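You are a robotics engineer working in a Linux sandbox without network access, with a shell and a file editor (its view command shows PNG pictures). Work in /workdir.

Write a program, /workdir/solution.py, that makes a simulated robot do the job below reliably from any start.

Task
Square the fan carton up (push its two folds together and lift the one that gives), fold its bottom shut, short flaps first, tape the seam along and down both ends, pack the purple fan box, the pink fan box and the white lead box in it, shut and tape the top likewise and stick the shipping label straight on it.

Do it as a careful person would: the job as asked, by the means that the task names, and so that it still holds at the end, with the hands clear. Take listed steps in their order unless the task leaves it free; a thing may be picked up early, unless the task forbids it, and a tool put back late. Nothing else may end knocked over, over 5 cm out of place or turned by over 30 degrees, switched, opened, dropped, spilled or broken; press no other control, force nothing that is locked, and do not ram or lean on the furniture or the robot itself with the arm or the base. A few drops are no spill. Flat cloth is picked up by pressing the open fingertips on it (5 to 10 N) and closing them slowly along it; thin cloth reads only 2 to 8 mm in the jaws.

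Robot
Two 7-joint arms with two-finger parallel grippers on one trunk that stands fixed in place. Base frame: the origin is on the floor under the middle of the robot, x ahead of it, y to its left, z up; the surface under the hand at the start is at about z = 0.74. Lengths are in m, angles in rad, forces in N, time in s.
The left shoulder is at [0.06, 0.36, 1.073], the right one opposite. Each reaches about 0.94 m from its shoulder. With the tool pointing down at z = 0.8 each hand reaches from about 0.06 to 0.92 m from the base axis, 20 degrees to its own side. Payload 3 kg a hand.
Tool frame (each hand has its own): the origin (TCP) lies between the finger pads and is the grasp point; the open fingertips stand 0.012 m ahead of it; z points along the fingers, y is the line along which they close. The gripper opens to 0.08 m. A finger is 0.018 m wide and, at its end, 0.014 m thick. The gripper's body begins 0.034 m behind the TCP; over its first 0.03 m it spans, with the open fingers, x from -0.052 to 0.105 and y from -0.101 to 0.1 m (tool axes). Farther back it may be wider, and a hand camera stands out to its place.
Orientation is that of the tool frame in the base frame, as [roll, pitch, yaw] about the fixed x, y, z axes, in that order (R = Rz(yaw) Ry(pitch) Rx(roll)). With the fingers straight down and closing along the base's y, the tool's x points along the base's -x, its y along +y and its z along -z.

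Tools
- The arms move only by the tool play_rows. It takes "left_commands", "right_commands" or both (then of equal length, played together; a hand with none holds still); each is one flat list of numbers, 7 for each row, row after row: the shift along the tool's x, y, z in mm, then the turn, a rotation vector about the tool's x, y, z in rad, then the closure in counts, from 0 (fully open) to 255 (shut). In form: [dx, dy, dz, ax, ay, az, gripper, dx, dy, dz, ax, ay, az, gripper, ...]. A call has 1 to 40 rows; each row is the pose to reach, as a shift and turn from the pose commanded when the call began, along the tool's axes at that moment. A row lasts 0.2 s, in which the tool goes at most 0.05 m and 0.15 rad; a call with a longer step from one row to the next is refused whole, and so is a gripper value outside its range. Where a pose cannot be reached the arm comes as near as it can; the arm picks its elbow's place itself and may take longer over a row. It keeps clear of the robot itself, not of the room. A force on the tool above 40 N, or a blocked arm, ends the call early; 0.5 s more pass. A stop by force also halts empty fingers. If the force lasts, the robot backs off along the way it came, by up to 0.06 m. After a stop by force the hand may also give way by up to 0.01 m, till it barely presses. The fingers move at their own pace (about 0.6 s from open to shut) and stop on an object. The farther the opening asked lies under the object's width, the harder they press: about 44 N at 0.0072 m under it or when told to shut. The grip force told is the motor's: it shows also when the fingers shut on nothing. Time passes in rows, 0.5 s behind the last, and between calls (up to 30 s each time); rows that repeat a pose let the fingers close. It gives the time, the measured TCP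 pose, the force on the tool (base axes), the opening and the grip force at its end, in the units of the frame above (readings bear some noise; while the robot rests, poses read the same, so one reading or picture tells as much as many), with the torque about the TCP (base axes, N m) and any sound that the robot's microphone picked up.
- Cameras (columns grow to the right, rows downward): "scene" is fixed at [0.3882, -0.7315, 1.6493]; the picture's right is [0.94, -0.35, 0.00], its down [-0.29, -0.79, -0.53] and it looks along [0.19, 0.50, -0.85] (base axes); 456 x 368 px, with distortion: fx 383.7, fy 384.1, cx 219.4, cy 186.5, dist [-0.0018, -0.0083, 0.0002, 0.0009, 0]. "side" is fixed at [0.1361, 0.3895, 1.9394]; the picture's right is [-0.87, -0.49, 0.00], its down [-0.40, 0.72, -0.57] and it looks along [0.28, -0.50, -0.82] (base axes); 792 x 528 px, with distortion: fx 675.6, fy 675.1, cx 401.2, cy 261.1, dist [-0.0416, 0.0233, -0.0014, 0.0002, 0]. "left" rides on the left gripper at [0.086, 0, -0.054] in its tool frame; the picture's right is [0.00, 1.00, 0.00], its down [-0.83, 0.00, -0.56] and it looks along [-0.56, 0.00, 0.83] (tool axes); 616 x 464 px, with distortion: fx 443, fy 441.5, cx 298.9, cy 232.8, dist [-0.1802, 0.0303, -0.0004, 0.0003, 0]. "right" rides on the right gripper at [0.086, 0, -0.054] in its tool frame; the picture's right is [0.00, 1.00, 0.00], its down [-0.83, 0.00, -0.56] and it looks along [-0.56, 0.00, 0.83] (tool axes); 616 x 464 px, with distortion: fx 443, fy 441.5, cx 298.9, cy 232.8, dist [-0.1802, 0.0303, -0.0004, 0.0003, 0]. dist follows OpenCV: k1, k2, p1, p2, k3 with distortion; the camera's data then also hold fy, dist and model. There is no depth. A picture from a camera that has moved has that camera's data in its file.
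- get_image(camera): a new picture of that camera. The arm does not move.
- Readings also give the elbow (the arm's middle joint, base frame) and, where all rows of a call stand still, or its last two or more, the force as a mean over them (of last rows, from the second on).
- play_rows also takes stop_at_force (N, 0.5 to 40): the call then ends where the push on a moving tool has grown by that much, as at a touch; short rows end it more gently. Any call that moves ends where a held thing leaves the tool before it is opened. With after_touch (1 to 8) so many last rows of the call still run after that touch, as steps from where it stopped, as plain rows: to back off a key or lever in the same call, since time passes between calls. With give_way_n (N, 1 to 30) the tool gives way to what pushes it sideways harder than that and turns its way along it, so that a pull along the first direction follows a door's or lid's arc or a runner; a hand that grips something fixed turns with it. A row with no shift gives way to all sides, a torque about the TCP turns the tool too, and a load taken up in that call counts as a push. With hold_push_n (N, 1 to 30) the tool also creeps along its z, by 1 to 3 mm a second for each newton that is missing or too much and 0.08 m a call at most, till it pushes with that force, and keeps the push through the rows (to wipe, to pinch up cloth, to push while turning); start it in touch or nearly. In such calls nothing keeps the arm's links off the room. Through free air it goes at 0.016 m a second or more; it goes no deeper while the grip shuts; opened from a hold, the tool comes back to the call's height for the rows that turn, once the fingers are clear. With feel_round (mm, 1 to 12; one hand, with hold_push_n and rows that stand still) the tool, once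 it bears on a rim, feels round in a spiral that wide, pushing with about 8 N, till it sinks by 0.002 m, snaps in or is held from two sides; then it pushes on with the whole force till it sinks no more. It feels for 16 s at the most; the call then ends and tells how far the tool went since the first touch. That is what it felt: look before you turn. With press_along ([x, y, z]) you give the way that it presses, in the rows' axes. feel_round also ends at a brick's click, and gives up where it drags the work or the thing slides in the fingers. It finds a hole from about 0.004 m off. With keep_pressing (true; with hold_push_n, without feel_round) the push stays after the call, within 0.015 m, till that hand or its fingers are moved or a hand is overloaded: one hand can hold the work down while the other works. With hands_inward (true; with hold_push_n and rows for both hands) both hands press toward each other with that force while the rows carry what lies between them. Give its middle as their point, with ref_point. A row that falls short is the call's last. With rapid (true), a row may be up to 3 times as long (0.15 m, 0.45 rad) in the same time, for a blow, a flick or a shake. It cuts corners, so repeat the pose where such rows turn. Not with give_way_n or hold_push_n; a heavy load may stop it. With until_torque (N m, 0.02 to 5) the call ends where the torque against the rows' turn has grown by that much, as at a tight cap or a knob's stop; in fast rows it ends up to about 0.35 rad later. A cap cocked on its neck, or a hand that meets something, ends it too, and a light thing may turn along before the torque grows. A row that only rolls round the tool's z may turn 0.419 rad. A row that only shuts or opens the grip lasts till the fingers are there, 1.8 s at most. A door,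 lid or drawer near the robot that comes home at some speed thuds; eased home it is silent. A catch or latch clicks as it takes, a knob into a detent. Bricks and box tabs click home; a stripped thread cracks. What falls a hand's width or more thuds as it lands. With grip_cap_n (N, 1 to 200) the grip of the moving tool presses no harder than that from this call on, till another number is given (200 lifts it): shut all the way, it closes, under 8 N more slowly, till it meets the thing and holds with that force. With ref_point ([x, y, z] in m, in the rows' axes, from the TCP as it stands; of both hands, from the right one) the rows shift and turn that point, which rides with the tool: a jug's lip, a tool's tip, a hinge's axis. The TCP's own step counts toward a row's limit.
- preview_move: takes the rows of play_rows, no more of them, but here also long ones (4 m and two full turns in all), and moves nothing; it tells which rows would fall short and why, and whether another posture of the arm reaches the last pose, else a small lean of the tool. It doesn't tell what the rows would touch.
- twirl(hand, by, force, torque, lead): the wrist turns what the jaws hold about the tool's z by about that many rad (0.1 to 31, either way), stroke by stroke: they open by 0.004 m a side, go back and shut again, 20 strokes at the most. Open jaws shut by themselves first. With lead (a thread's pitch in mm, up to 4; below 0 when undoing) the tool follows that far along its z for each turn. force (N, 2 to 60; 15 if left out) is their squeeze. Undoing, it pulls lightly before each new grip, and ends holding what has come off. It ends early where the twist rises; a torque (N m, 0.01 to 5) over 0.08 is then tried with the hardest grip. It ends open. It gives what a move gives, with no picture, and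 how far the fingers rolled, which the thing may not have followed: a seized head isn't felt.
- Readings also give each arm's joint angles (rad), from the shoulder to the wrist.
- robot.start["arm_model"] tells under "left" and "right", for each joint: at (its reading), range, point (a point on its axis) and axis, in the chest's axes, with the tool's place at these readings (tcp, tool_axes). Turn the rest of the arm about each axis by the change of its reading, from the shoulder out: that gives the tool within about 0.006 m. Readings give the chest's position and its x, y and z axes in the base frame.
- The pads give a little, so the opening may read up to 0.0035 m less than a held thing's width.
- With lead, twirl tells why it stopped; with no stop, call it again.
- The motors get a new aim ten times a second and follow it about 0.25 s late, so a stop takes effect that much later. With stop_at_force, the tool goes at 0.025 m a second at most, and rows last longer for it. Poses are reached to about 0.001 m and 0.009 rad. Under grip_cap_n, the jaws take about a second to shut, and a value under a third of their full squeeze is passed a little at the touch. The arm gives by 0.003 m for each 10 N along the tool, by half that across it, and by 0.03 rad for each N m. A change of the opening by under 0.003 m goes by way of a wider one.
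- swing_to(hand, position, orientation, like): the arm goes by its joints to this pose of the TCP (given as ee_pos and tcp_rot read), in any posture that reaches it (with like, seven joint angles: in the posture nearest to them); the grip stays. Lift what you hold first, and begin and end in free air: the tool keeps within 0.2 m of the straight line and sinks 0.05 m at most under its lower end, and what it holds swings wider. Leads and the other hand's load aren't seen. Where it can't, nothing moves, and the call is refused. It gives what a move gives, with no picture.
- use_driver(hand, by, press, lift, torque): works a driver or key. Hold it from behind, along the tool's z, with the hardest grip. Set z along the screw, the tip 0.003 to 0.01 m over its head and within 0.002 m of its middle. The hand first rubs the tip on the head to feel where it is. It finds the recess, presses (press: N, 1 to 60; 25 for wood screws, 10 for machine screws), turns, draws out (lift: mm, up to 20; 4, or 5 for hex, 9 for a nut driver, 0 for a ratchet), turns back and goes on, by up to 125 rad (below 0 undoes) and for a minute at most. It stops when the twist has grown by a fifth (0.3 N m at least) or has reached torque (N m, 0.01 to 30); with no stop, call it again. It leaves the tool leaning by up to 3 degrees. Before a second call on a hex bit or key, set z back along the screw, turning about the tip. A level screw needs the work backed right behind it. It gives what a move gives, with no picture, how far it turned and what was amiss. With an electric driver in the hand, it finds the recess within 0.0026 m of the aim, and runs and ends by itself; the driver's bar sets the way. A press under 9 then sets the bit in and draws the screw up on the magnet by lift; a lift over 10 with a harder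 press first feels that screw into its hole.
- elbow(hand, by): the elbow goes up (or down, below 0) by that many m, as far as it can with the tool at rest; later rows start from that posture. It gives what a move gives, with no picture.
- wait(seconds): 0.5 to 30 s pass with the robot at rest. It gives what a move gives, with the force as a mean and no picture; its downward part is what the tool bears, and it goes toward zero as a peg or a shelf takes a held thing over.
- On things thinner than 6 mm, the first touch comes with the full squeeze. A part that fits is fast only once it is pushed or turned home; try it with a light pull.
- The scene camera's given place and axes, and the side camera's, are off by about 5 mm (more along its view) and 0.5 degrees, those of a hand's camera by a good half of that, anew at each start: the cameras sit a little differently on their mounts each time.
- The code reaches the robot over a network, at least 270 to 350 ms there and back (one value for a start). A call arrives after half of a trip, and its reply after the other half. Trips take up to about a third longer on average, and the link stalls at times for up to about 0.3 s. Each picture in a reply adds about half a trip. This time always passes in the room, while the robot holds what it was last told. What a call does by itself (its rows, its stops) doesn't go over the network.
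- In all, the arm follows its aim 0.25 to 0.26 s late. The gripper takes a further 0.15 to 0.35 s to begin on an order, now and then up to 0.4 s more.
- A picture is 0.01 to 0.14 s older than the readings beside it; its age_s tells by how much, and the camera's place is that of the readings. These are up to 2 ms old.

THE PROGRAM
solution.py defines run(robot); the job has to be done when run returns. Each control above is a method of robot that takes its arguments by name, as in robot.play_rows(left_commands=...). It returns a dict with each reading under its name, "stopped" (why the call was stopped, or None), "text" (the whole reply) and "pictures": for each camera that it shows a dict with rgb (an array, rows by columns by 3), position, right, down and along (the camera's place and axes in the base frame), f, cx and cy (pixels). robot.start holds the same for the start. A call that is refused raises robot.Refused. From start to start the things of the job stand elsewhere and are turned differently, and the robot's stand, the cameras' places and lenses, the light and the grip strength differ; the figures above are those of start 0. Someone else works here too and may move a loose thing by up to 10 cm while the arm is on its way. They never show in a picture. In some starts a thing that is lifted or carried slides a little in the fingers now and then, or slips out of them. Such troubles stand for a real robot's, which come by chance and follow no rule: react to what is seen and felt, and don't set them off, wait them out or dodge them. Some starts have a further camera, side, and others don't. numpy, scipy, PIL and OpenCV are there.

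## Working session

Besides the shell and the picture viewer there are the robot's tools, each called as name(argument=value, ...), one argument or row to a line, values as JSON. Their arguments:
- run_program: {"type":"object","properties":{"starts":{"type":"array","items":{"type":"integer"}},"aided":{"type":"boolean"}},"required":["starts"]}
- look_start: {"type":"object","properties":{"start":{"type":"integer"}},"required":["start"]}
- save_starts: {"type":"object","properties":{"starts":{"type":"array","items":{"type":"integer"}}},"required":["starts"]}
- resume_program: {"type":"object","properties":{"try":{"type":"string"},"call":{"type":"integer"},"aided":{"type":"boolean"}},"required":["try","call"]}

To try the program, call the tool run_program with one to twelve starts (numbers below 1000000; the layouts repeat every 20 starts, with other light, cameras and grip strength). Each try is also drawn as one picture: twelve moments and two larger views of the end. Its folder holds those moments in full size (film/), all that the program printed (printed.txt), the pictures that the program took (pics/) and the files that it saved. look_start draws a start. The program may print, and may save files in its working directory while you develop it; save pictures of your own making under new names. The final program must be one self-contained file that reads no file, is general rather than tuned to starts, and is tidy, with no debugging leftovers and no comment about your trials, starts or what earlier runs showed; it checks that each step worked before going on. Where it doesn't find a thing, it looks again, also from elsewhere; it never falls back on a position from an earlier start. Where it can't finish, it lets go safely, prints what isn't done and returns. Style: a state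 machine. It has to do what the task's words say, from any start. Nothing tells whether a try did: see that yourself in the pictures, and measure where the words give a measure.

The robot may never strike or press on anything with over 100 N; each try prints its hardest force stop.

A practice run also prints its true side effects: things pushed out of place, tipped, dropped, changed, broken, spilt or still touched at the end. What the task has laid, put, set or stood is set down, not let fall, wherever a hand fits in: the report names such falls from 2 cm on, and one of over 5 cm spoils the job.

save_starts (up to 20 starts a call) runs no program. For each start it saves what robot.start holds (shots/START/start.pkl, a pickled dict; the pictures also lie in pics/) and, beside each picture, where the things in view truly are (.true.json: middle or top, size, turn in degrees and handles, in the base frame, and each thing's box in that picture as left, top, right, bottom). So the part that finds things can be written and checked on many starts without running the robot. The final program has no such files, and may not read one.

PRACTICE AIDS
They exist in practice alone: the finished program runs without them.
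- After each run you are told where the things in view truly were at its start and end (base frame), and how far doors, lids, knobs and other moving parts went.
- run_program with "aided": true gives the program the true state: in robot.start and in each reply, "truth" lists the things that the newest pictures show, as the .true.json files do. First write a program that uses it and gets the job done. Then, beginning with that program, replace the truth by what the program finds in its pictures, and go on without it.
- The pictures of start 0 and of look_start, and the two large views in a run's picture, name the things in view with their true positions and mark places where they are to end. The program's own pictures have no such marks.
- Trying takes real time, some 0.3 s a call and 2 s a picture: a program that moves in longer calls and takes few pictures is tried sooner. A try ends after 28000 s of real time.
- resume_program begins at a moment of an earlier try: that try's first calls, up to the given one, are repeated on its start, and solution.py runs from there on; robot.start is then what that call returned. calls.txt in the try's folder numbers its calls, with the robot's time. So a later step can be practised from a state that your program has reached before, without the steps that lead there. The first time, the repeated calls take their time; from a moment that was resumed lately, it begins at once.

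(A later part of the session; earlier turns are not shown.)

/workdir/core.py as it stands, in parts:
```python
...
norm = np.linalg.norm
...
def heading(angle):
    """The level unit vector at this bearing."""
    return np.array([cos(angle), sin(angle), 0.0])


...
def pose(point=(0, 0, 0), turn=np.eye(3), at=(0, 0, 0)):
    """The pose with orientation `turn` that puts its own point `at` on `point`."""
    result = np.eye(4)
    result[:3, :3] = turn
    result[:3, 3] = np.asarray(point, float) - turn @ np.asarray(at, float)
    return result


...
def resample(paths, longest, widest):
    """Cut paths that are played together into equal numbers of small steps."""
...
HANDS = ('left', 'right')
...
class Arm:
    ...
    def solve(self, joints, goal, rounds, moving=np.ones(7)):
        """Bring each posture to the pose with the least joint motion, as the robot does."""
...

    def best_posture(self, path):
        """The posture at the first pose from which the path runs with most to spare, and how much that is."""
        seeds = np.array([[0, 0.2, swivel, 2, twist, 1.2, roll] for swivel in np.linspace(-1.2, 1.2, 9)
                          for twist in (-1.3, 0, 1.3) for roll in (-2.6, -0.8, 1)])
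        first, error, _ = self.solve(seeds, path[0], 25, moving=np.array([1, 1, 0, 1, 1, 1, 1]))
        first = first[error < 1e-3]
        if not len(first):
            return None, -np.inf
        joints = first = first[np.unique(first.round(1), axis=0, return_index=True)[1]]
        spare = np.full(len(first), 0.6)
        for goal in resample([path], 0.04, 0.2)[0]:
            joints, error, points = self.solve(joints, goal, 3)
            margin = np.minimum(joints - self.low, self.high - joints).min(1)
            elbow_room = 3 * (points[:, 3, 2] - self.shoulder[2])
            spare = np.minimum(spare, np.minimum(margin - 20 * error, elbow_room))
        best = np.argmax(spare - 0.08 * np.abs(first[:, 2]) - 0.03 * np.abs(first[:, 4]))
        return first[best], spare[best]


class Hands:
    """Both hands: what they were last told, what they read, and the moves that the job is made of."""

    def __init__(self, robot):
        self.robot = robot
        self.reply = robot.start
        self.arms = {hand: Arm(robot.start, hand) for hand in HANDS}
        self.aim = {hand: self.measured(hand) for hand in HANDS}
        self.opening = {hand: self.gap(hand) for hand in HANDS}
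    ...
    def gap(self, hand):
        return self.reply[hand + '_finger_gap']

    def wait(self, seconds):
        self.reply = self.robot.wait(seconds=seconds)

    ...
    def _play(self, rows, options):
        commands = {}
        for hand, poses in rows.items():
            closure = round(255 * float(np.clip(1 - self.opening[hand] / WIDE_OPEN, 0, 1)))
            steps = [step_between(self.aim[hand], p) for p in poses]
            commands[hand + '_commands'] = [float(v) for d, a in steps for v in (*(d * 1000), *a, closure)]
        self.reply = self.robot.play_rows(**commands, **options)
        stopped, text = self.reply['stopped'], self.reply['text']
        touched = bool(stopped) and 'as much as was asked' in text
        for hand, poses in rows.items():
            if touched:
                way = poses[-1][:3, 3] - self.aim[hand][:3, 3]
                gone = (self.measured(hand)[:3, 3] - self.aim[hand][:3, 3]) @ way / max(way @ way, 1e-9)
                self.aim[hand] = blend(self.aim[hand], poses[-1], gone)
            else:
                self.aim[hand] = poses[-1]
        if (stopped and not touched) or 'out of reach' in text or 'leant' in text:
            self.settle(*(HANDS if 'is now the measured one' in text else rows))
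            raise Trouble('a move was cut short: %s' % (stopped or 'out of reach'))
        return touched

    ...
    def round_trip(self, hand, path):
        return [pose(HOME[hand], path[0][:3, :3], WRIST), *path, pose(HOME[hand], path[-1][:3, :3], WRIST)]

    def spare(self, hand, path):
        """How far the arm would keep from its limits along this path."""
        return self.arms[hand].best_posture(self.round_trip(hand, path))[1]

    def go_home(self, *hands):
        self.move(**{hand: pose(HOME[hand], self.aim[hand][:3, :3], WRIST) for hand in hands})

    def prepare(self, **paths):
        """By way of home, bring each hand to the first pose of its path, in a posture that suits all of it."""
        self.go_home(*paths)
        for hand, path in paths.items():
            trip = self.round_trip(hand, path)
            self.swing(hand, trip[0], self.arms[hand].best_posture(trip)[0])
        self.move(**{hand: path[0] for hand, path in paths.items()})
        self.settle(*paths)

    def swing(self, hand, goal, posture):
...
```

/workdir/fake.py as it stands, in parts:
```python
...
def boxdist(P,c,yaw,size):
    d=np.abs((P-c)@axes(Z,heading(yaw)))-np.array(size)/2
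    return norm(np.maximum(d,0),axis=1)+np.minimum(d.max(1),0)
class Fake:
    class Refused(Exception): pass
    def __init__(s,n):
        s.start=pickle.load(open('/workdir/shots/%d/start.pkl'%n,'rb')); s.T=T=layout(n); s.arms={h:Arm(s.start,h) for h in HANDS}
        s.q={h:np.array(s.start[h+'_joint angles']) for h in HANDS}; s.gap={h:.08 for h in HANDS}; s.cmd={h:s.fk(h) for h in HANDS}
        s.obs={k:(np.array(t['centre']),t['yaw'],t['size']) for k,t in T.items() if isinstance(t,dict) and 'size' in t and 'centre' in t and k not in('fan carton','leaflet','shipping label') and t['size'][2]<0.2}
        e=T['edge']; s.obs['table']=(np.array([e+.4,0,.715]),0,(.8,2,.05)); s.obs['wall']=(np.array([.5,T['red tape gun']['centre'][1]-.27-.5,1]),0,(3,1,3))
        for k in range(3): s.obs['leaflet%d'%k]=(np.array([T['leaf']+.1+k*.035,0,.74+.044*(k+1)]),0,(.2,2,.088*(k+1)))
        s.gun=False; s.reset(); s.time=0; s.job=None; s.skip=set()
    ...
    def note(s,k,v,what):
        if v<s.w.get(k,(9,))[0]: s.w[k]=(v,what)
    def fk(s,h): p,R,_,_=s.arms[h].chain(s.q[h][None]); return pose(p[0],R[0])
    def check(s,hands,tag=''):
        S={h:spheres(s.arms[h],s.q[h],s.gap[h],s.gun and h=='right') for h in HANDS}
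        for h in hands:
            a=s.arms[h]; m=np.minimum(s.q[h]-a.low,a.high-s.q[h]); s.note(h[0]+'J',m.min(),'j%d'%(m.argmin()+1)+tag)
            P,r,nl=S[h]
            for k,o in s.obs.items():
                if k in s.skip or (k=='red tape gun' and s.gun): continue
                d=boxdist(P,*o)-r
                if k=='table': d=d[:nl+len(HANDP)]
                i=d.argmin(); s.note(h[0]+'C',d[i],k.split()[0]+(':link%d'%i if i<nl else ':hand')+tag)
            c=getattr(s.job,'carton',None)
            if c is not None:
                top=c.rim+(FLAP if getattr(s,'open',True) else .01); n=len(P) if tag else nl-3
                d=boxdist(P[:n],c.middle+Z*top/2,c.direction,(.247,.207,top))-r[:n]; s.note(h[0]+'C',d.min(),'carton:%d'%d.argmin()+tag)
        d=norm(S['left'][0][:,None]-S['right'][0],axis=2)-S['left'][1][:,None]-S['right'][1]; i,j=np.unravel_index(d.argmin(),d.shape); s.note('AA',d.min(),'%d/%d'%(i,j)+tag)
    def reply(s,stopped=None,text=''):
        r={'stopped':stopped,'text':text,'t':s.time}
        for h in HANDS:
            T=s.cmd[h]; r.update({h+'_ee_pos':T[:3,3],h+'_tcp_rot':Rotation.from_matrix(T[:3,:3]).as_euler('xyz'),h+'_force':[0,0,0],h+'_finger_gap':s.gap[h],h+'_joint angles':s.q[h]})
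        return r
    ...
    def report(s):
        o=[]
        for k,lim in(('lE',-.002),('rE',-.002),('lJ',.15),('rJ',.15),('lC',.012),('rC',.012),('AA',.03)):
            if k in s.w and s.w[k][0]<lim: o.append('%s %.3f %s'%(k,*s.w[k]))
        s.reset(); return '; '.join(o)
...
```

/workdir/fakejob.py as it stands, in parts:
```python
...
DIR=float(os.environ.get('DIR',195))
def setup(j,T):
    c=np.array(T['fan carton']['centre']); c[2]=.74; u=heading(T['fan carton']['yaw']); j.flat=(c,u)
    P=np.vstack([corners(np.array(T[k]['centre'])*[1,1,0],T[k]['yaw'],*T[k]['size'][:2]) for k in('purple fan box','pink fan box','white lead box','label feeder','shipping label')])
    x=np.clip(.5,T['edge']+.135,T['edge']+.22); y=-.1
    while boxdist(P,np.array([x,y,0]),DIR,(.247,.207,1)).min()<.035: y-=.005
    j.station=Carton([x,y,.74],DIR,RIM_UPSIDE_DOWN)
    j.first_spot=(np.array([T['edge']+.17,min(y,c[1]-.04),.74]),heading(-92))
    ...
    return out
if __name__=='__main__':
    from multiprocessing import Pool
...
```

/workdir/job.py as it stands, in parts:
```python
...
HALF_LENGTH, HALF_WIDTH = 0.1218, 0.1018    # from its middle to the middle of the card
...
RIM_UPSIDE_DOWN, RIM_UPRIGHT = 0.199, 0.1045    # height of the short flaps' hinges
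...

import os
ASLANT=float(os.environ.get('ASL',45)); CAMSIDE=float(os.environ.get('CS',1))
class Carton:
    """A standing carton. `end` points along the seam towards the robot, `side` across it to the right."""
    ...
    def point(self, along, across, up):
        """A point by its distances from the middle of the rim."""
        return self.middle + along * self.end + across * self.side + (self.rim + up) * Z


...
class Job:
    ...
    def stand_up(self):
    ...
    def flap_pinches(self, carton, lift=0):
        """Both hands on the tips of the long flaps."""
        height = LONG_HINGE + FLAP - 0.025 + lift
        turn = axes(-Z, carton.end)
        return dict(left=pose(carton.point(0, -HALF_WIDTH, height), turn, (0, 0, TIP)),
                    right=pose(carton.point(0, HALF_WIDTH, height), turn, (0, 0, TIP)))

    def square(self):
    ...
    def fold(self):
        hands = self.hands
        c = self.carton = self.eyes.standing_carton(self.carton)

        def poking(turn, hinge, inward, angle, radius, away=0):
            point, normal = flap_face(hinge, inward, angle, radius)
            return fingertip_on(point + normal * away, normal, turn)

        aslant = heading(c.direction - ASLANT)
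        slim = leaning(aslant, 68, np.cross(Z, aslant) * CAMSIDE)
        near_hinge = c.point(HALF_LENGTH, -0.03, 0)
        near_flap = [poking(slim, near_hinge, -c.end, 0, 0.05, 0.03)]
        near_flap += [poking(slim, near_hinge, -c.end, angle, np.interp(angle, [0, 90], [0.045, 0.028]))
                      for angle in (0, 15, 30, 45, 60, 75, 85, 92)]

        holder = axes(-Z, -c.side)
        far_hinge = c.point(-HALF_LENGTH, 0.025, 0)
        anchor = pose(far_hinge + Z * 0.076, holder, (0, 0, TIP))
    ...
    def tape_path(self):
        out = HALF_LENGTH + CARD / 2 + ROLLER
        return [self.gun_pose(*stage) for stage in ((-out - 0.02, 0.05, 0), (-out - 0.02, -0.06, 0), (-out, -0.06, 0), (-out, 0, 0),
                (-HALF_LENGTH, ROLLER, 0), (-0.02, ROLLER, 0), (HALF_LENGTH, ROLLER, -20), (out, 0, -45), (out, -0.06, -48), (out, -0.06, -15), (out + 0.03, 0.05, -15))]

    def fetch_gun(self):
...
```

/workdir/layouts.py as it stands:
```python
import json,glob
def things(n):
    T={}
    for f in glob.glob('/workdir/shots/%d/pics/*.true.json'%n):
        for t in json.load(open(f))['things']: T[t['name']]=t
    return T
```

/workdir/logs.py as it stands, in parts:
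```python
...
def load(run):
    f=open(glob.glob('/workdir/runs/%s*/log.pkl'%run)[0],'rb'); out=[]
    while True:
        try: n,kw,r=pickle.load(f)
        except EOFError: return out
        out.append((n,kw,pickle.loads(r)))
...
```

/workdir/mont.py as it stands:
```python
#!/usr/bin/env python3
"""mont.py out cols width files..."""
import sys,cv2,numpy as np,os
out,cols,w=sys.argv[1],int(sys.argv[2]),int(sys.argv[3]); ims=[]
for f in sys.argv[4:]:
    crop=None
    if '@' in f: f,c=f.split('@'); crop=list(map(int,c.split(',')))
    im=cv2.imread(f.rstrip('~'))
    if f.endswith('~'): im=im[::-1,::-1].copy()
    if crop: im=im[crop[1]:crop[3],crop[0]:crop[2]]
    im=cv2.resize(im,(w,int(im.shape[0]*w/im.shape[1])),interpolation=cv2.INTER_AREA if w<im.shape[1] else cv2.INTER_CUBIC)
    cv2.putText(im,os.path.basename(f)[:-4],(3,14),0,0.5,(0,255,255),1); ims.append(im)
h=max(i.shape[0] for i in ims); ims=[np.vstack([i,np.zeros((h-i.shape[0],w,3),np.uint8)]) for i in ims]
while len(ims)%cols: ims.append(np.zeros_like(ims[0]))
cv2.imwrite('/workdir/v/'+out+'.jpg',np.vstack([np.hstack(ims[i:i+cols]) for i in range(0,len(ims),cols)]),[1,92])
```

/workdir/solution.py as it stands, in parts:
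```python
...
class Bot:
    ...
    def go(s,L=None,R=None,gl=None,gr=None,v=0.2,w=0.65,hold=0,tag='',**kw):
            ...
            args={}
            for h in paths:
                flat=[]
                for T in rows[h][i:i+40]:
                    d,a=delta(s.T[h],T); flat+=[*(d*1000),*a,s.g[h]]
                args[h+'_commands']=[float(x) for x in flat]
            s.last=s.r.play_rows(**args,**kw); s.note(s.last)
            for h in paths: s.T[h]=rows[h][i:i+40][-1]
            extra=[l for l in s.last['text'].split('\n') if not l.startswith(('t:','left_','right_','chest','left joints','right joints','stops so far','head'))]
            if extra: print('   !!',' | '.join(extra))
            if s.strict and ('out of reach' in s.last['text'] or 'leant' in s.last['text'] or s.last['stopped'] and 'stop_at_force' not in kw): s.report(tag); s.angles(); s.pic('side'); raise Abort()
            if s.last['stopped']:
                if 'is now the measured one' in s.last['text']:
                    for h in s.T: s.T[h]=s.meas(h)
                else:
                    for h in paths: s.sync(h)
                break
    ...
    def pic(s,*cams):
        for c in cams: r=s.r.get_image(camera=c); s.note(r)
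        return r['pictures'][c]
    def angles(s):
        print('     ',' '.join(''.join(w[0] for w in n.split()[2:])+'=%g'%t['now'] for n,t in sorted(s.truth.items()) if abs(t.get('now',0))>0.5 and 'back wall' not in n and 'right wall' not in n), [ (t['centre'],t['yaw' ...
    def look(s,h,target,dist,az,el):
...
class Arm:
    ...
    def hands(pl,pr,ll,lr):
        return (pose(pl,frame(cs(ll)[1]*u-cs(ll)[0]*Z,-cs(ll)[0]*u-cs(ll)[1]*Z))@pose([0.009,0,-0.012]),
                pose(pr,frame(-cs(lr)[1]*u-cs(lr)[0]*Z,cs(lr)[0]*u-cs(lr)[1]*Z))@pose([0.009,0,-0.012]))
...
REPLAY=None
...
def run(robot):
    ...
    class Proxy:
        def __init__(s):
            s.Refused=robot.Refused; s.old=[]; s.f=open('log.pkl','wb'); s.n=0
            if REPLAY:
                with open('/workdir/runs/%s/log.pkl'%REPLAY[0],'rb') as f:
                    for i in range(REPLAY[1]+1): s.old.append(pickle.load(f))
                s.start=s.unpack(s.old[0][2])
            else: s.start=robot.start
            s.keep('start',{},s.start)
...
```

```bash
cd /workdir
python3 - <<'E'
s=open('job.py').read()
s=s.replace("carton.point(0, -HALF_WIDTH, height)","carton.point(-0.035, -HALF_WIDTH, height)").replace("carton.point(0, HALF_WIDTH, height)","carton.point(0.035, HALF_WIDTH, height)")
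s=s.replace("import os\nASLANT=float(os.environ.get('ASL',45)); CAMSIDE=float(os.environ.get('CS',1))\n","ASLANT = 45\n").replace("np.cross(Z, aslant) * CAMSIDE","np.cross(aslant, Z)")
open('job.py','w').write(s)
E
cp exp.py exp_old.py
cat > dev.py <<'E'

_run=run
def run(robot):
    import pickle, builtins, sys, linecache, traceback
    np.set_printoptions(precision=4, suppress=True, linewidth=160)
    class Proxy:
        def __init__(s):
            s.Refused=robot.Refused; s.old=[]; s.f=open('log.pkl','wb'); s.n=0; s.truth={}
            if REPLAY:
                with open('/workdir/runs/%s/log.pkl'%REPLAY[0],'rb') as f:
                    for i in range(REPLAY[1]+1): s.old.append(pickle.load(f))
                s.start=pickle.loads(s.old[0][2])
            else: s.start=robot.start
            s.keep('start',{},s.start)
        def keep(s,name,kw,r):
            f=sys._getframe(2); where=[]
            while f:
                if type(f.f_locals.get('self')).__name__ not in('Hands','Arm') and f.f_code.co_name not in('run','<module>') and f.f_globals is globals(): where.append((f.f_code.co_name,f.f_lineno))
                f=f.f_back
            if isinstance(r,dict):
                for t in r.get('truth',[]): s.truth[t['name']]=t
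            pickle.dump((name,dict(kw,where=where),pickle.dumps(r)),s.f); s.f.flush()
        def __getattr__(s,name):
            def call(**kw):
                s.n+=1
                if s.n<len(s.old):
                    nm,k,r=s.old[s.n]; r=pickle.loads(r)
                    if nm!=name: raise SystemExit('replay diverged at %d: %s was %s'%(s.n,name,nm))
                    for a in kw:
                        if a.endswith('commands') and (a not in k or len(k[a])!=len(kw[a]) or np.abs(np.array(k[a])-kw[a]).max()>0.05): _print('replay differs at',s.n)
                else:
                    try: r=getattr(robot,name)(**kw)
                    except robot.Refused as e: r=str(e)
                s.keep(name,kw,r)
                if isinstance(r,str): raise robot.Refused(r)
                return r
            return call
    _print=builtins.print
    px=Proxy()
    def quiet(*a,**k):
        if px.n>=len(px.old): _print('#%d'%px.n,*a,**k)
    globals()['print']=quiet
    try: _run(px)
    except (Trouble,robot.Refused) as e:
        print('ABORT',e)
        try: px.get_image(camera='side')
        except robot.Refused: pass
E
cat > mk.sh <<'E'
#!/bin/bash
cd /workdir
{ cat ${SRC:-core.py job.py exp.py}; if [ -n "$1" ]; then echo "REPLAY=('$(basename $(ls -d runs/$1*))',$2)"; else echo "REPLAY=None"; fi; cat dev.py; } > solution.py
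python3 -m py_compile solution.py
E
cat > trace.py <<'E'
"""trace.py RUN [from to] [q]"""
import sys,glob,pickle,re,numpy as np
def load(run):
    d=glob.glob('/workdir/runs/%s*'%run)[0]; f=open(d+'/log.pkl','rb'); out=[]
    while True:
        try: n,kw,r=pickle.load(f)
        except EOFError: return d,out
        out.append((n,kw,pickle.loads(r)))
if __name__=='__main__':
    d,L=load(sys.argv[1]); src=open(d+'/solution.py').read().split('\n'); a=[int(x) for x in sys.argv[2:] if x.lstrip('-').isdigit()]; a=(a+[0,10**6][len(a):]); T={}; last=''
    if a[0]<0: a[0]+=len(L)
    for i,(n,kw,r) in enumerate(L):
        if isinstance(r,dict):
            for t in r.get('truth',[]): T[t['name']]=t
        if not a[0]<=i<=a[1] or n=='start': continue
        w=kw.get('where',[]); line=src[w[0][1]-1].strip().replace('hands.','').replace('self.','')[:34] if w else ''
        if isinstance(r,str): print(i,n,line,'REFUSED',r); continue
        if n=='get_image':
            if 'p' in sys.argv[2:]: print(i,'pic',kw['camera'])
            continue
        o='%d %s%s|'%(i,'' if n=='play_rows' else n[:5]+' ',line)
        for h in('left','right'):
            if h+'_commands' in kw or kw.get('hand')==h or np.linalg.norm(r[h+'_force'])>2.5:
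                o+=' %s F%s g%.0f'%(h[0].upper(),','.join('%.0f'%x for x in r[h+'_force']),r[h+'_finger_gap']*1000)
                if 'x' in sys.argv[2:]: o+=' '+','.join('%.0f'%(x*1000) for x in r[h+'_ee_pos'])
                if 'q' in sys.argv[2:]: o+=' q'+','.join('%.1f'%x for x in r[h+'_joint angles'])
                if 'm' in sys.argv[2:]: o+=' M'+','.join('%.2f'%x for x in r[h+'_moment'])
        s=' '.join(''.join(w[0] for w in k.split()[2:])+'=%.0f'%t['now'] for k,t in sorted(T.items()) if abs(t.get('now',0))>2.5 and 'back wall' not in k and 'right wall' not in k)
        if 'fan carton' in T: c=T['fan carton']; s+=' c%s/%d/%d'%(','.join('%.0f'%(x*1000) for x in c['centre']),c['yaw'],c['tilt'])
        if s!=last: o+=' | '+s; last=s
        ex=[l for l in r['text'].split('\n') if not l.startswith(('t:','left_','right_','chest','left joints','right joints','stops so far','head'))]
        print(o,' '.join('TOUCH' if 'as much as was asked' in l else '!!'+l[:170] for l in ex))
E
cat > exp.py <<'E'

class Eyes:
    def __init__(s,robot,hands): s.r=robot; s.hands=hands
    def snap(s,cam='side'): return s.r.get_image(camera=cam)['pictures'][cam]
    def standing_carton(s,c):
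        s.snap(); s.hands.wait(0.5); T=s.r.truth
        m=(np.array(T['fan carton left wall']['centre'])+T['fan carton right wall']['centre'])/2; m[2]=.74
        return Carton(m,T['fan carton']['yaw']%360,c.rim,T['fan carton left wall']['now'])
    def gun(s): return np.array([0.556,-0.524,0.769])+.035*heading(-5)+.009*heading(85),-5
def run(robot):
    j=Job(robot); j.flat=(np.array([0.466,-0.114,0.74]),heading(-80))
    j.station=Carton([.52,-.13,.74],205,RIM_UPSIDE_DOWN); j.first_spot=(np.array([.52,-.16,.74]),heading(-92))
    j.stand_up(); j.square(); j.fold(); j.eyes.snap(); j.fetch_gun(); j.hands.prepare(right=j.tape_path()); j.eyes.snap()
E
./mk.sh; export OMP_NUM_THREADS=1; sed -i "s/x=np.clip(.5,/x=np.clip(.52,/" fakejob.py; DIR=205 python3 -W ignore fake.py 6
```

```text
 6 st [ 0.52 -0.1 ] d0.65
     stand_up: rC -0.000 red:hand
     square: AA 0.005 42/39
     fold: AA -0.001 39/3
```

run_program(
  starts=[6],
  aided=true,
)

```text
start 6: the program ran to its end; ended at 66 s after 23 calls; force stops 1, the hardest at 40 N; side effects: none; picture: runs/023_start6/film.png
truly, at the start (base frame, m): fan carton middle [0.466, -0.114, 0.742], turned -80.0 degrees; purple fan box middle [0.504, 0.168, 0.778], turned -97.0 degrees; fan carton inside top [0.422, -0.122, 0.843], turned -80.0 degrees; pink fan box middle [0.569, 0.271, 0.778], turned 77.0 degrees; white lead box middle [0.448, 0.082, 0.76], turned -79.0 degrees; shipping label middle [0.679, 0.138, 0.815], turned -103.0 degrees; fan carton back top flap middle [0.601, -0.292, 0.753], turned to 0.0 degrees (shut 90.0, open 0.0); label feeder middle [0.704, 0.132, 0.777], turned -103.0 degrees; leaflet middle [0.853, -0.303, 0.873], turned -93.0 degrees; fan carton back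 wall middle [0.502, -0.31, 0.753], turned to 178.0 degrees (shut 90.0, open 0.0); fan carton front top flap middle [0.566, -0.096, 0.742], turned to 0.0 degrees (shut 90.0, open 0.0); fan carton left top flap middle [0.558, -0.077, 0.749], turned to 0.0 degrees (shut 90.0, open 0.0); new impeller middle [0.523, 0.465, 0.752], turned -90.0 degrees; fan carton left wall middle [0.462, -0.094, 0.749], turned to 2.0 degrees (shut 90.0, open 0.0); red scrap tray middle [0.648, 0.425, 0.755], turned -90.0 degrees; fan carton back bottom flap middle [0.402, -0.328, 0.753], turned to 0.0 degrees (shut 90.0, open 0.0)
truly, at the end (base frame, m): fan carton middle [0.43, -0.088, 0.891], turned -143.0 degrees; purple fan box middle [0.504, 0.168, 0.778], turned -97.0 degrees; fan carton inside top [0.491, -0.169, 0.936], turned -143.0 degrees; pink fan box middle [0.569, 0.271, 0.778], turned 77.0 degrees; white lead box middle [0.448, 0.082, 0.76], turned -79.0 degrees; shipping label middle [0.679, 0.138, 0.815], turned -103.0 degrees; fan carton back bottom flap middle [0.612, -0.178, 0.993], turned to 0.0 degrees (shut 90.0, open 0.0); fan carton front bottom flap middle [0.43, -0.088, 0.993], turned to 0.0 degrees (shut 90.0, open 0.0); fan carton left bottom flap middle [0.617, -0.059, 0.989], turned to 0.0 degrees (shut 90.0, open 0.0); fan carton right bottom flap middle [0.424, -0.207, 0.989], turned to -0.0 degrees (shut 90.0, open 0.0); fan carton back wall middle [0.612, -0.178, 0.891], turned to 63.0 degrees (shut 90.0, open 0.0); fan carton left wall middle [0.617, -0.059, 0.891], turned to 117.0 degrees (shut 90.0, open 0.0); fan carton right wall middle [0.425, -0.207, 0.891], turned to 117.0 degrees (shut 90.0, open 0.0); fan carton back top flap middle [0.612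, -0.177, 0.79], turned to 0.6 degrees (shut 90.0, open 0.0); fan carton front top flap middle [0.43, -0.088, 0.79], turned to -0.0 degrees (shut 90.0, open 0.0); fan carton left top flap middle [0.617, -0.059, 0.794], turned to 0.0 degrees (shut 90.0, open 0.0)
truly, parts that move: fan carton back top flap turns from 90 (shut) to 0 (open) degrees: 0 at the start, 0 to 0.7 on the way, 0.6 at the end; fan carton back wall turns from 90 (shut) to 0 (open) degrees: 178 at the start, 45 to 178 on the way, 63 at the end; fan carton front top flap turns from 90 (shut) to 0 (open) degrees: 0 at the start, 0 to 0.1 on the way, -0 at the end; fan carton left top flap turns from 90 (shut) to 0 (open) degrees: 0 at the start, 0 to 0 on the way, 0 at the end; fan carton left wall turns from 90 (shut) to 0 (open) degrees: 2 at the start, 2 to 135 on the way, 117 at the end; fan carton back bottom flap turns from 90 (shut) to 0 (open) degrees: 0 at the start, 0 to 0 on the way, 0 at the end; fan carton left bottom flap turns from 90 (shut) to 0 (open) degrees: 0 at the start, 0 to 0 on the way, 0 at the end; fan carton front bottom flap turns from 90 (shut) to 0 (open) degrees: 0 at the start, 0 to 0 on the way, 0 at the end
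#22 ABORT a move was cut short: stopped in row 2 (left hand): the force on the tool passed its limit at 40 N (the readings are from after the stop) (hand on the other arm); the commanded pose is now the measured one
```

```bash
cd /workdir; python3 - <<'E'
s=open('fake.py').read()
old=s[s.index("        d=norm(S['left'][0][:,None]"):s.index("    def reply(")]
new='''        nl=S['left'][2]
        for h,o in (HANDS,HANDS[::-1]):
            P,r,_=S[h]; d=norm(P[:,None]-S[o][0][:nl],axis=2)-r[:,None]-S[o][1][:nl]; i,j=np.unravel_index(d.argmin(),d.shape); s.note('AA',d.min(),'%s%d/%d'%(h[0],i,j)+tag)
            T=s.fk(o); Q=(P-T[:3,3])@T[:3,:3]
            for nm,c,z in (('body',(0,0,-.0675),(.04,.204,.065)),('back',(-.04,0,-.065),(.024,.03,.041)),('cam',(.093,0,-.066),(.034,.026,.036)),('fing',(0,0,-.012),(.018,s.gap[o]+.04,.047))):
                d=boxdist(Q,np.array(c),0,z)-r; s.note('HH',d.min(),'%s%d/%s'%(h[0],d.argmin(),nm)+tag)
'''
s=s.replace(old,new).replace("('AA',.03))","('AA',.03),('HH',.015))")
open('fake.py','w').write(s)
s=open('job.py').read()
s=s.replace("carton.point(-0.035, -HALF_WIDTH, height)","carton.point(0.04, -HALF_WIDTH, height)").replace("carton.point(0.035, HALF_WIDTH, height)","carton.point(-0.04, HALF_WIDTH, height)")
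open('job.py','w').write(s)
s=open('fakejob.py').read()
s=s.replace("; y=-.1\n","; y=-.1; DIR=float(os.environ.get('DIR',np.interp(x,[.42,.52,.58,.64],[220,205,192,182])))\n")
open('fakejob.py','w').write(s)
E
export OMP_NUM_THREADS=1 OPENBLAS_NUM_THREADS=1; python3 -W ignore fake.py 6 17 3 19 0 1
```

```text
 6 st [ 0.52 -0.1 ] d0.65
     stand_up: rC -0.000 red:hand
     square: AA 0.019 l12/7
     fold: AA -0.001 l39/3; HH -0.001 r3/body
17 st [ 0.64 -0.15] d0.77
     stand_up: lC 0.005 purple:hand; rC 0.005 red:hand
     square: AA -0.011 l11/7
     fold: lJ 0.075 j5; AA 0.024 l11/7
 3 st [ 0.51 -0.33] d0.82
     stand_up: lJ 0.094 j5; lC 0.000 white:hand; rC -0.029 red:hand
     square: AA -0.048 l12/7
     fold: AA -0.021 l11/0
     tape: AA 0.004 r117/9~
     return_gun: AA 0.007 r117/10; HH 0.009 r117/back~
19 st [ 0.43 -0.18] d0.65
     stand_up: rJ 0.024 j4; lC 0.006 purple:hand; rC 0.005 red:hand
     square: lE -0.004 [ 0.38 -0.    1.01]; AA -0.010 l12/7
     fold: AA -0.094 l11/0; HH 0.013 r7/body
 0 st [ 0.52 -0.28] d0.79
     stand_up: lC 0.010 white:hand
     square: AA -0.038 l12/7
     tape: AA 0.004 r117/11~; HH 0.014 r117/back~
 1 st [ 0.43 -0.1 ] d0.59
     stand_up: lC 0.010 white:hand; rC -0.001 red:hand
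     square: AA 0.029 l12/7
     tape: lE -0.003 [ 0.35 -0.07  0.96]
     return_gun: rC -0.014 leaflet0:hand
```

```bash
cd /workdir; python3 - <<'E'
s=open('core.py').read()
a=s.index("    def best_posture"); b=s.index("class Hands:")
s=s[:a]+'''    def best_posture(self, path, avoid):
        """The posture at the first pose from which the whole path runs best, and the strain of it.

        Strain grows as joints near their ends, as the elbow sinks, and as it nears the points to avoid.
        """
        seeds = np.array([[0, 0.2, swivel, 2, twist, 1.2, roll] for swivel in np.linspace(-1.4, 1.4, 11)
                          for twist in (-1.3, 0, 1.3) for roll in (-2.6, -0.8, 1)])
        first, error, _ = self.solve(seeds, path[0], 25, moving=np.array([1, 1, 0, 1, 1, 1, 1]))
        first = first[error < 1e-3]
        if not len(first):
            return None, np.inf
        joints = first = first[np.unique(first.round(1), axis=0, return_index=True)[1]]
        worst = np.zeros((4, len(first)))
        for goal in resample([path], 0.04, 0.2)[0]:
            joints, error, points = self.solve(joints, goal, 3)
            margin = np.minimum(joints - self.low, self.high - joints).min(1)
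            elbow, wrist = points[:, 3], points[:, 4]
            links = np.stack([(self.shoulder + elbow) / 2, elbow, (2 * elbow + wrist) / 3], axis=1)
            room = norm(links[:, :, None] - avoid, axis=3).min((1, 2))
            worst = np.maximum(worst, [1 - margin / 0.45, error / 0.004, (0.26 - room) / 0.10,
                                       (self.shoulder[2] + 0.12 - elbow[:, 2]) / 0.2])
        strain = (worst ** 2).sum(0) + 0.03 * first[:, 2] ** 2 + 0.01 * first[:, 4] ** 2
        return first[np.argmin(strain)], strain.min()


'''+s[b:]
a=s.index("    def spare(self"); b=s.index("    def go_home(")
s=s[:a]+'''    def plan(self, **paths):
        """For each hand: its way from home along its path and back, the posture to begin in, and the strain."""
        plans = {}
        for hand, path in paths.items():
            other, = set(HANDS) - {hand}
            avoid = [p[:3, 3] - back * p[:3, 2] for p in paths.get(other, [self.aim[other]]) for back in (0.06, 0.22)]
            trip = self.round_trip(hand, path)
            plans[hand] = (trip, *self.arms[hand].best_posture(trip, np.array(avoid)))
        return plans

'''+s[b:]
s=s.replace("""        for hand, path in paths.items():
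            trip = self.round_trip(hand, path)
            self.swing(hand, trip[0], self.arms[hand].best_posture(trip)[0])
""","""        for hand, (trip, posture, _) in self.plan(**paths).items():
            self.swing(hand, trip[0], posture)
""")
open('core.py','w').write(s)
s=open('job.py').read()
s=s.replace("carton.point(0.04, -HALF_WIDTH, height)","carton.point(-0.08, -HALF_WIDTH, height)").replace("carton.point(-0.04, HALF_WIDTH, height)","carton.point(0.08, HALF_WIDTH, height)")
open('job.py','w').write(s)
E
export OMP_NUM_THREADS=1 OPENBLAS_NUM_THREADS=1; python3 -W ignore fake.py 6 17 3 19 0 1; V=1 PH=fold python3 -W ignore fake.py 6
```

```text
 6 st [ 0.52 -0.1 ] d0.65
     stand_up: rC -0.000 red:hand
17 st [ 0.64 -0.15] d0.77
     stand_up: lC 0.005 purple:hand; rC 0.005 red:hand
     fold: lJ 0.053 j5
 3 st [ 0.51 -0.33] d0.82
     stand_up: lC 0.000 white:hand; rC -0.029 red:hand
     fold: AA -0.025 l11/0
     tape: AA -0.010 r117/10~
     return_gun: AA 0.007 r117/10
19 st [ 0.43 -0.18] d0.65
     stand_up: rE -0.010 [ 0.34 -0.34  0.94]; rJ 0.000 j4; lC 0.006 purple:hand; rC 0.005 red:hand
 0 st [ 0.52 -0.28] d0.79
     stand_up: lC 0.010 white:hand
     tape: AA 0.004 r117/11~
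 1 st [ 0.43 -0.1 ] d0.59
     stand_up: lC 0.010 white:hand; rC -0.001 red:hand
     fold: lE -0.006 [ 0.3  -0.1   1.01]; lJ 0.000 j1
     tape: lE -0.612 [ 0.35 -0.07  1.  ]; lJ 0.000 j1
     return_gun: rC -0.014 leaflet0:hand
      swing left [ 0.86 -0.19 -0.84  2.08 -1.81 -0.24 -0.01]
      swing right [-0.56 -0.42  0.28  2.3   0.12  1.25  0.8 ]
 6 st [ 0.52 -0.1 ] d0.65
```

```bash
cd /workdir; ./mk.sh
```

```text
(no output)
```

run_program(
  starts=[6],
  aided=true,
)

```text
start 6: the program ran to its end; ended at 122 s after 44 calls; force stops 1, the hardest at 40 N; side effects: pk carton front bottom is still touched; picture: runs/024_start6/film.png
truly, at the start (base frame, m): fan carton middle [0.466, -0.114, 0.742], turned -80.0 degrees; purple fan box middle [0.504, 0.168, 0.778], turned -97.0 degrees; fan carton inside top [0.422, -0.122, 0.843], turned -80.0 degrees; pink fan box middle [0.569, 0.271, 0.778], turned 77.0 degrees; white lead box middle [0.448, 0.082, 0.76], turned -79.0 degrees; shipping label middle [0.679, 0.138, 0.815], turned -103.0 degrees; fan carton back top flap middle [0.601, -0.292, 0.753], turned to 0.0 degrees (shut 90.0, open 0.0); label feeder middle [0.704, 0.132, 0.777], turned -103.0 degrees; leaflet middle [0.853, -0.303, 0.873], turned -93.0 degrees; fan carton back wall middle [0.502, -0.31, 0.753], turned to 178.0 degrees (shut 90.0, open 0.0); fan carton front top flap middle [0.566, -0.096, 0.742], turned to 0.0 degrees (shut 90.0, open 0.0); fan carton left top flap middle [0.558, -0.077, 0.749], turned to 0.0 degrees (shut 90.0, open 0.0); new impeller middle [0.523, 0.465, 0.752], turned -90.0 degrees; fan carton left wall middle [0.462, -0.094, 0.749], turned to 2.0 degrees (shut 90.0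, open 0.0); red scrap tray middle [0.648, 0.425, 0.755], turned -90.0 degrees; fan carton back bottom flap middle [0.402, -0.328, 0.753], turned to 0.0 degrees (shut 90.0, open 0.0)
truly, at the end (base frame, m): fan carton middle [0.507, -0.088, 0.891], turned -152.0 degrees; purple fan box middle [0.504, 0.168, 0.778], turned -97.0 degrees; fan carton inside top [0.554, -0.175, 0.94], turned -152.0 degrees; pink fan box middle [0.569, 0.271, 0.778], turned 77.0 degrees; white lead box middle [0.448, 0.082, 0.76], turned -79.0 degrees; shipping label middle [0.679, 0.138, 0.815], turned -103.0 degrees; fan carton left bottom flap middle [0.62, -0.135, 0.974], turned to 50.5 degrees (shut 90.0, open 0.0); fan carton front bottom flap middle [0.502, -0.08, 0.992], turned to -5.1 degrees (shut 90.0, open 0.0); fan carton left wall middle [0.657, -0.122, 0.896], turned to 86.6 degrees (shut 90.0, open 0.0); fan carton right bottom flap middle [0.477, -0.218, 0.974], turned to 50.9 degrees (shut 90.0, open 0.0); fan carton right wall middle [0.443, -0.238, 0.896], turned to 86.6 degrees (shut 90.0, open 0.0); fan carton back bottom flap middle [0.592, -0.269, 1.002], turned to -1.4 degrees (shut 90.0, open 0.0); fan carton front top flap middle [0.505, -0.085, 0.79], turned to -9.1 degrees (shut 90.0, open 0.0); fan carton back wall middle [0.593, -0.272, 0.9], turned to 93.4 degrees (shut 90.0, open 0.0); fan carton left top flap middle [0.658, -0.126, 0.798], turned to 1.2 degrees (shut 90.0, open 0.0); fan carton right top flap middle [0.445, -0.242, 0.798], turned to -0.3 degrees (shut 90.0, open 0.0)
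truly, parts that move: fan carton back top flap turns from 90 (shut) to 0 (open) degrees: 0 at the start, 0 to 16.7 on the way, 4.3 at the end; fan carton back wall turns from 90 (shut) to 0 (open) degrees: 178 at the start, 45 to 178 on the way, 93.4 at the end; fan carton front top flap turns from 90 (shut) to 0 (open) degrees: 0 at the start, -15.1 to 1.4 on the way, -9.1 at the end; fan carton left top flap turns from 90 (shut) to 0 (open) degrees: 0 at the start, 0 to 1.2 on the way, 1.2 at the end; fan carton left wall turns from 90 (shut) to 0 (open) degrees: 2 at the start, 2 to 135 on the way, 86.6 at the end; fan carton back bottom flap turns from 90 (shut) to 0 (open) degrees: 0 at the start, -3.6 to 0.1 on the way, -1.4 at the end; fan carton left bottom flap turns from 90 (shut) to 0 (open) degrees: 0 at the start, 0 to 88.1 on the way, 50.5 at the end; fan carton front bottom flap turns from 90 (shut) to 0 (open) degrees: 0 at the start, -6.8 to 13.1 on the way, -5.1 at the end
#43 ABORT a move was cut short: stopped in row 14 (right hand): the force on the tool passed its limit at 40 N (the readings are from after the stop); the commanded pose is now the measured one
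```

```bash
cd /workdir; python3 trace.py 024 15
```

```text
15 shift(left=-across * 0.03 + Z * 0.| L F0,-0,-2 g40 R F0,1,0 g40 | lw=116 c430,-83,891/-143/90 
17 wait s.snap(); s.wait(0.5); T=s.r.truth| 
18 prepare(**{hand: [stage[hand] for | L F0,-1,-0 g50 R F0,-0,-1 g50 
19 swing prepare(**{hand: [stage[hand] for | L F-1,0,1 g50 
20 swing prepare(**{hand: [stage[hand] for | R F0,0,-0 g50 
21 prepare(**{hand: [stage[hand] for | L F1,-0,-0 g50 R F-1,1,0 g50 
22 move(**stages[1], speed=0.1)| L F0,0,0 g50 R F-0,-0,-1 g50 
23 grip(left=0, right=0)| L F-2,2,-0 g3 R F1,-2,0 g3 | lw=115 c434,-79,891/-143/90 
24 move(**{hand: [stage[hand] for sta| L F-1,2,0 g3 R F0,-1,-1 g3 | lw=88 c483,-36,901/-155/90 
25 move(**stages[-1], speed=0.04)| L F-2,1,4 g3 R F-1,0,1 g3 | lw=88 c483,-36,891/-155/90 
26 grip(left=0.04, right=0.04)| L F-0,-0,0 g40 R F-1,0,0 g40 
27 shift(left=Z * 0.04, right=Z * 0.0| L F1,1,-1 g40 R F-1,0,-1 g40 
29 wait s.snap(); s.wait(0.5); T=s.r.truth| 
30 prepare(left=[shifted(near_flap[0]| L F-0,0,0 g0 R F1,0,1 g50 
31 swing prepare(left=[shifted(near_flap[0]| L F1,1,-0 g0 
32 swing prepare(left=[shifted(near_flap[0]| R F0,-0,0 g50 
33 prepare(left=[shifted(near_flap[0]| L F0,0,1 g0 R F-0,-0,-0 g50 
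34 move(right=anchor, speed=0.1)| R F1,-0,0 g50 
35 grip(right=0)| R F1,-1,1 g4 
36 move(left=near_flap[0])| L F-1,0,1 g0 
37 move(left=near_flap, speed=0.05)| L F2,3,13 g0 | lw=88 c484,-35,892/-155/90 
38 grip(right=WIDE_OPEN)| L F2,0,8 g0 R F-0,0,1 g80 | lw=88 c483,-35,892/-156/90 
39 move(right=far_flap, speed=0.07)| R F3,0,5 g80 | lbf=88 lw=89 c485,-37,892/-157/90 
40 move(left=round_the_corner + left_| L F-0,-0,0 g0 R F-0,0,5 g80 | bbf=-4 lbf=88 lw=89 c485,-37,891/-156/90 
41 move(left=left_flap, speed=0.06)| L F-4,7,9 g0 R F2,-3,4 g80 | btf=17 fbf=13 ftf=-15 lbf=85 lw=89 c500,-76,888/-155/90 
42 move(right=over_the_top, speed=0.1| R F-0,1,1 g80 | btf=6 fbf=3 ftf=-4 lbf=56 lw=90 c503,-82,892/-154/90 
43 move(right=right_flap, speed=0.07)| R F-1,-0,6 g80 | btf=4 fbf=-7 ftf=-12 lbf=50 lw=87 c508,-91,890/-152/87 !!stopped in row 14 (right hand): the force on the tool passed its limit at 40 N (the readings are from after the stop); the commanded pose is now the measured one
```

```bash
cd /workdir; cat > t.py <<'E'
exec(open('core.py').read()); from trace import load
np.set_printoptions(precision=4,suppress=True,linewidth=170)
d,L=load('024')
for i in (29,37,39,40,41,42,43):
    r=L[i][2]; T={t['name']:t for t in r['truth']}
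    o=''
    for h in HANDS:
        M=pose(r[h+'_ee_pos'],Rotation.from_euler('xyz',r[h+'_tcp_rot']).as_matrix()); o+=' %s tip %s'%(h[0],(M@[0,0,.012,1])[:3])
    print(i,r['t'],o,[(k[11:],t['centre'],t['now'],t['pivot']) for k,t in T.items() if 'bottom' in k and ('left' in k or 'right' in k)])
E
python3 t.py; ls runs/024*/film runs/024*/pics | tr '\n' ' '; ./mont.py a 3 600 runs/024*/film/{08,09,10}*.png runs/024*/pics/0{28,44}_side.png
```

```text
29 76.9  l tip [ 0.5506 -0.0061  1.058 ] r tip [ 0.4898 -0.2577  1.0574] [('left bottom flap', [0.633, -0.079, 0.989], 0.0, [0.633, -0.079, 0.938])]
37 99.0  l tip [ 0.4274 -0.1421  0.9583] r tip [ 0.6426 -0.1024  1.0173] [('left bottom flap', [0.633, -0.079, 0.99], 0.2, [0.634, -0.079, 0.939])]
39 105.1  l tip [ 0.4256 -0.1421  0.9529] r tip [ 0.5404 -0.1494  0.9426] [('left bottom flap', [0.588, -0.102, 0.94], 88.1, [0.635, -0.082, 0.939])]
40 108.5  l tip [ 0.4036 -0.0272  1.0028] r tip [ 0.5403 -0.1508  0.9462] [('left bottom flap', [0.589, -0.102, 0.94], 88.0, [0.636, -0.082, 0.938])]
41 111.6  l tip [ 0.4339 -0.1032  0.9612] r tip [ 0.5408 -0.1522  0.9467] [('left bottom flap', [0.606, -0.139, 0.939], 84.8, [0.652, -0.118, 0.935])]
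42 117.0  l tip [ 0.4355 -0.1036  0.9571] r tip [ 0.6348 -0.1816  1.02  ] [('left bottom flap', [0.619, -0.139, 0.966], 56.4, [0.657, -0.12, 0.938])]
43 121.2  l tip [ 0.4353 -0.1037  0.9571] r tip [ 0.6019 -0.0956  0.9899] [('left bottom flap', [0.622, -0.138, 0.974], 50.5, [0.658, -0.123, 0.942])]
runs/024_start6/film: 00_0s.png 01_12s.png 02_20s.png 03_37s.png 04_49s.png 05_56s.png 06_70s.png 07_76s.png 08_90s.png 09_101s.png 10_109s.png 11_122s.png  runs/024_start6/pics: 000_left.json 000_left.png 000_right.json 000_right.png 000_scene.json 000_scene.png 000_side.json 000_side.png 022_side.json 022_side.png 038_side.json 038_side.png 061_side.json 061_side.png [ WARN:0@0.057] global loadsave.cpp:275 findDecoder imread_('runs/024*/pics/028_side.png'): can't open/read file: check file path/integrity
Traceback (most recent call last):
  File "/workdir/./mont.py", line 11, in <module>
    im=cv2.resize(im,(w,int(im.shape[0]*w/im.shape[1])),interpolation=cv2.INTER_AREA if w<im.shape[1] else cv2.INTER_CUBIC)
                            ^^^^^^^^
AttributeError: 'NoneType' object has no attribute 'shape'
```

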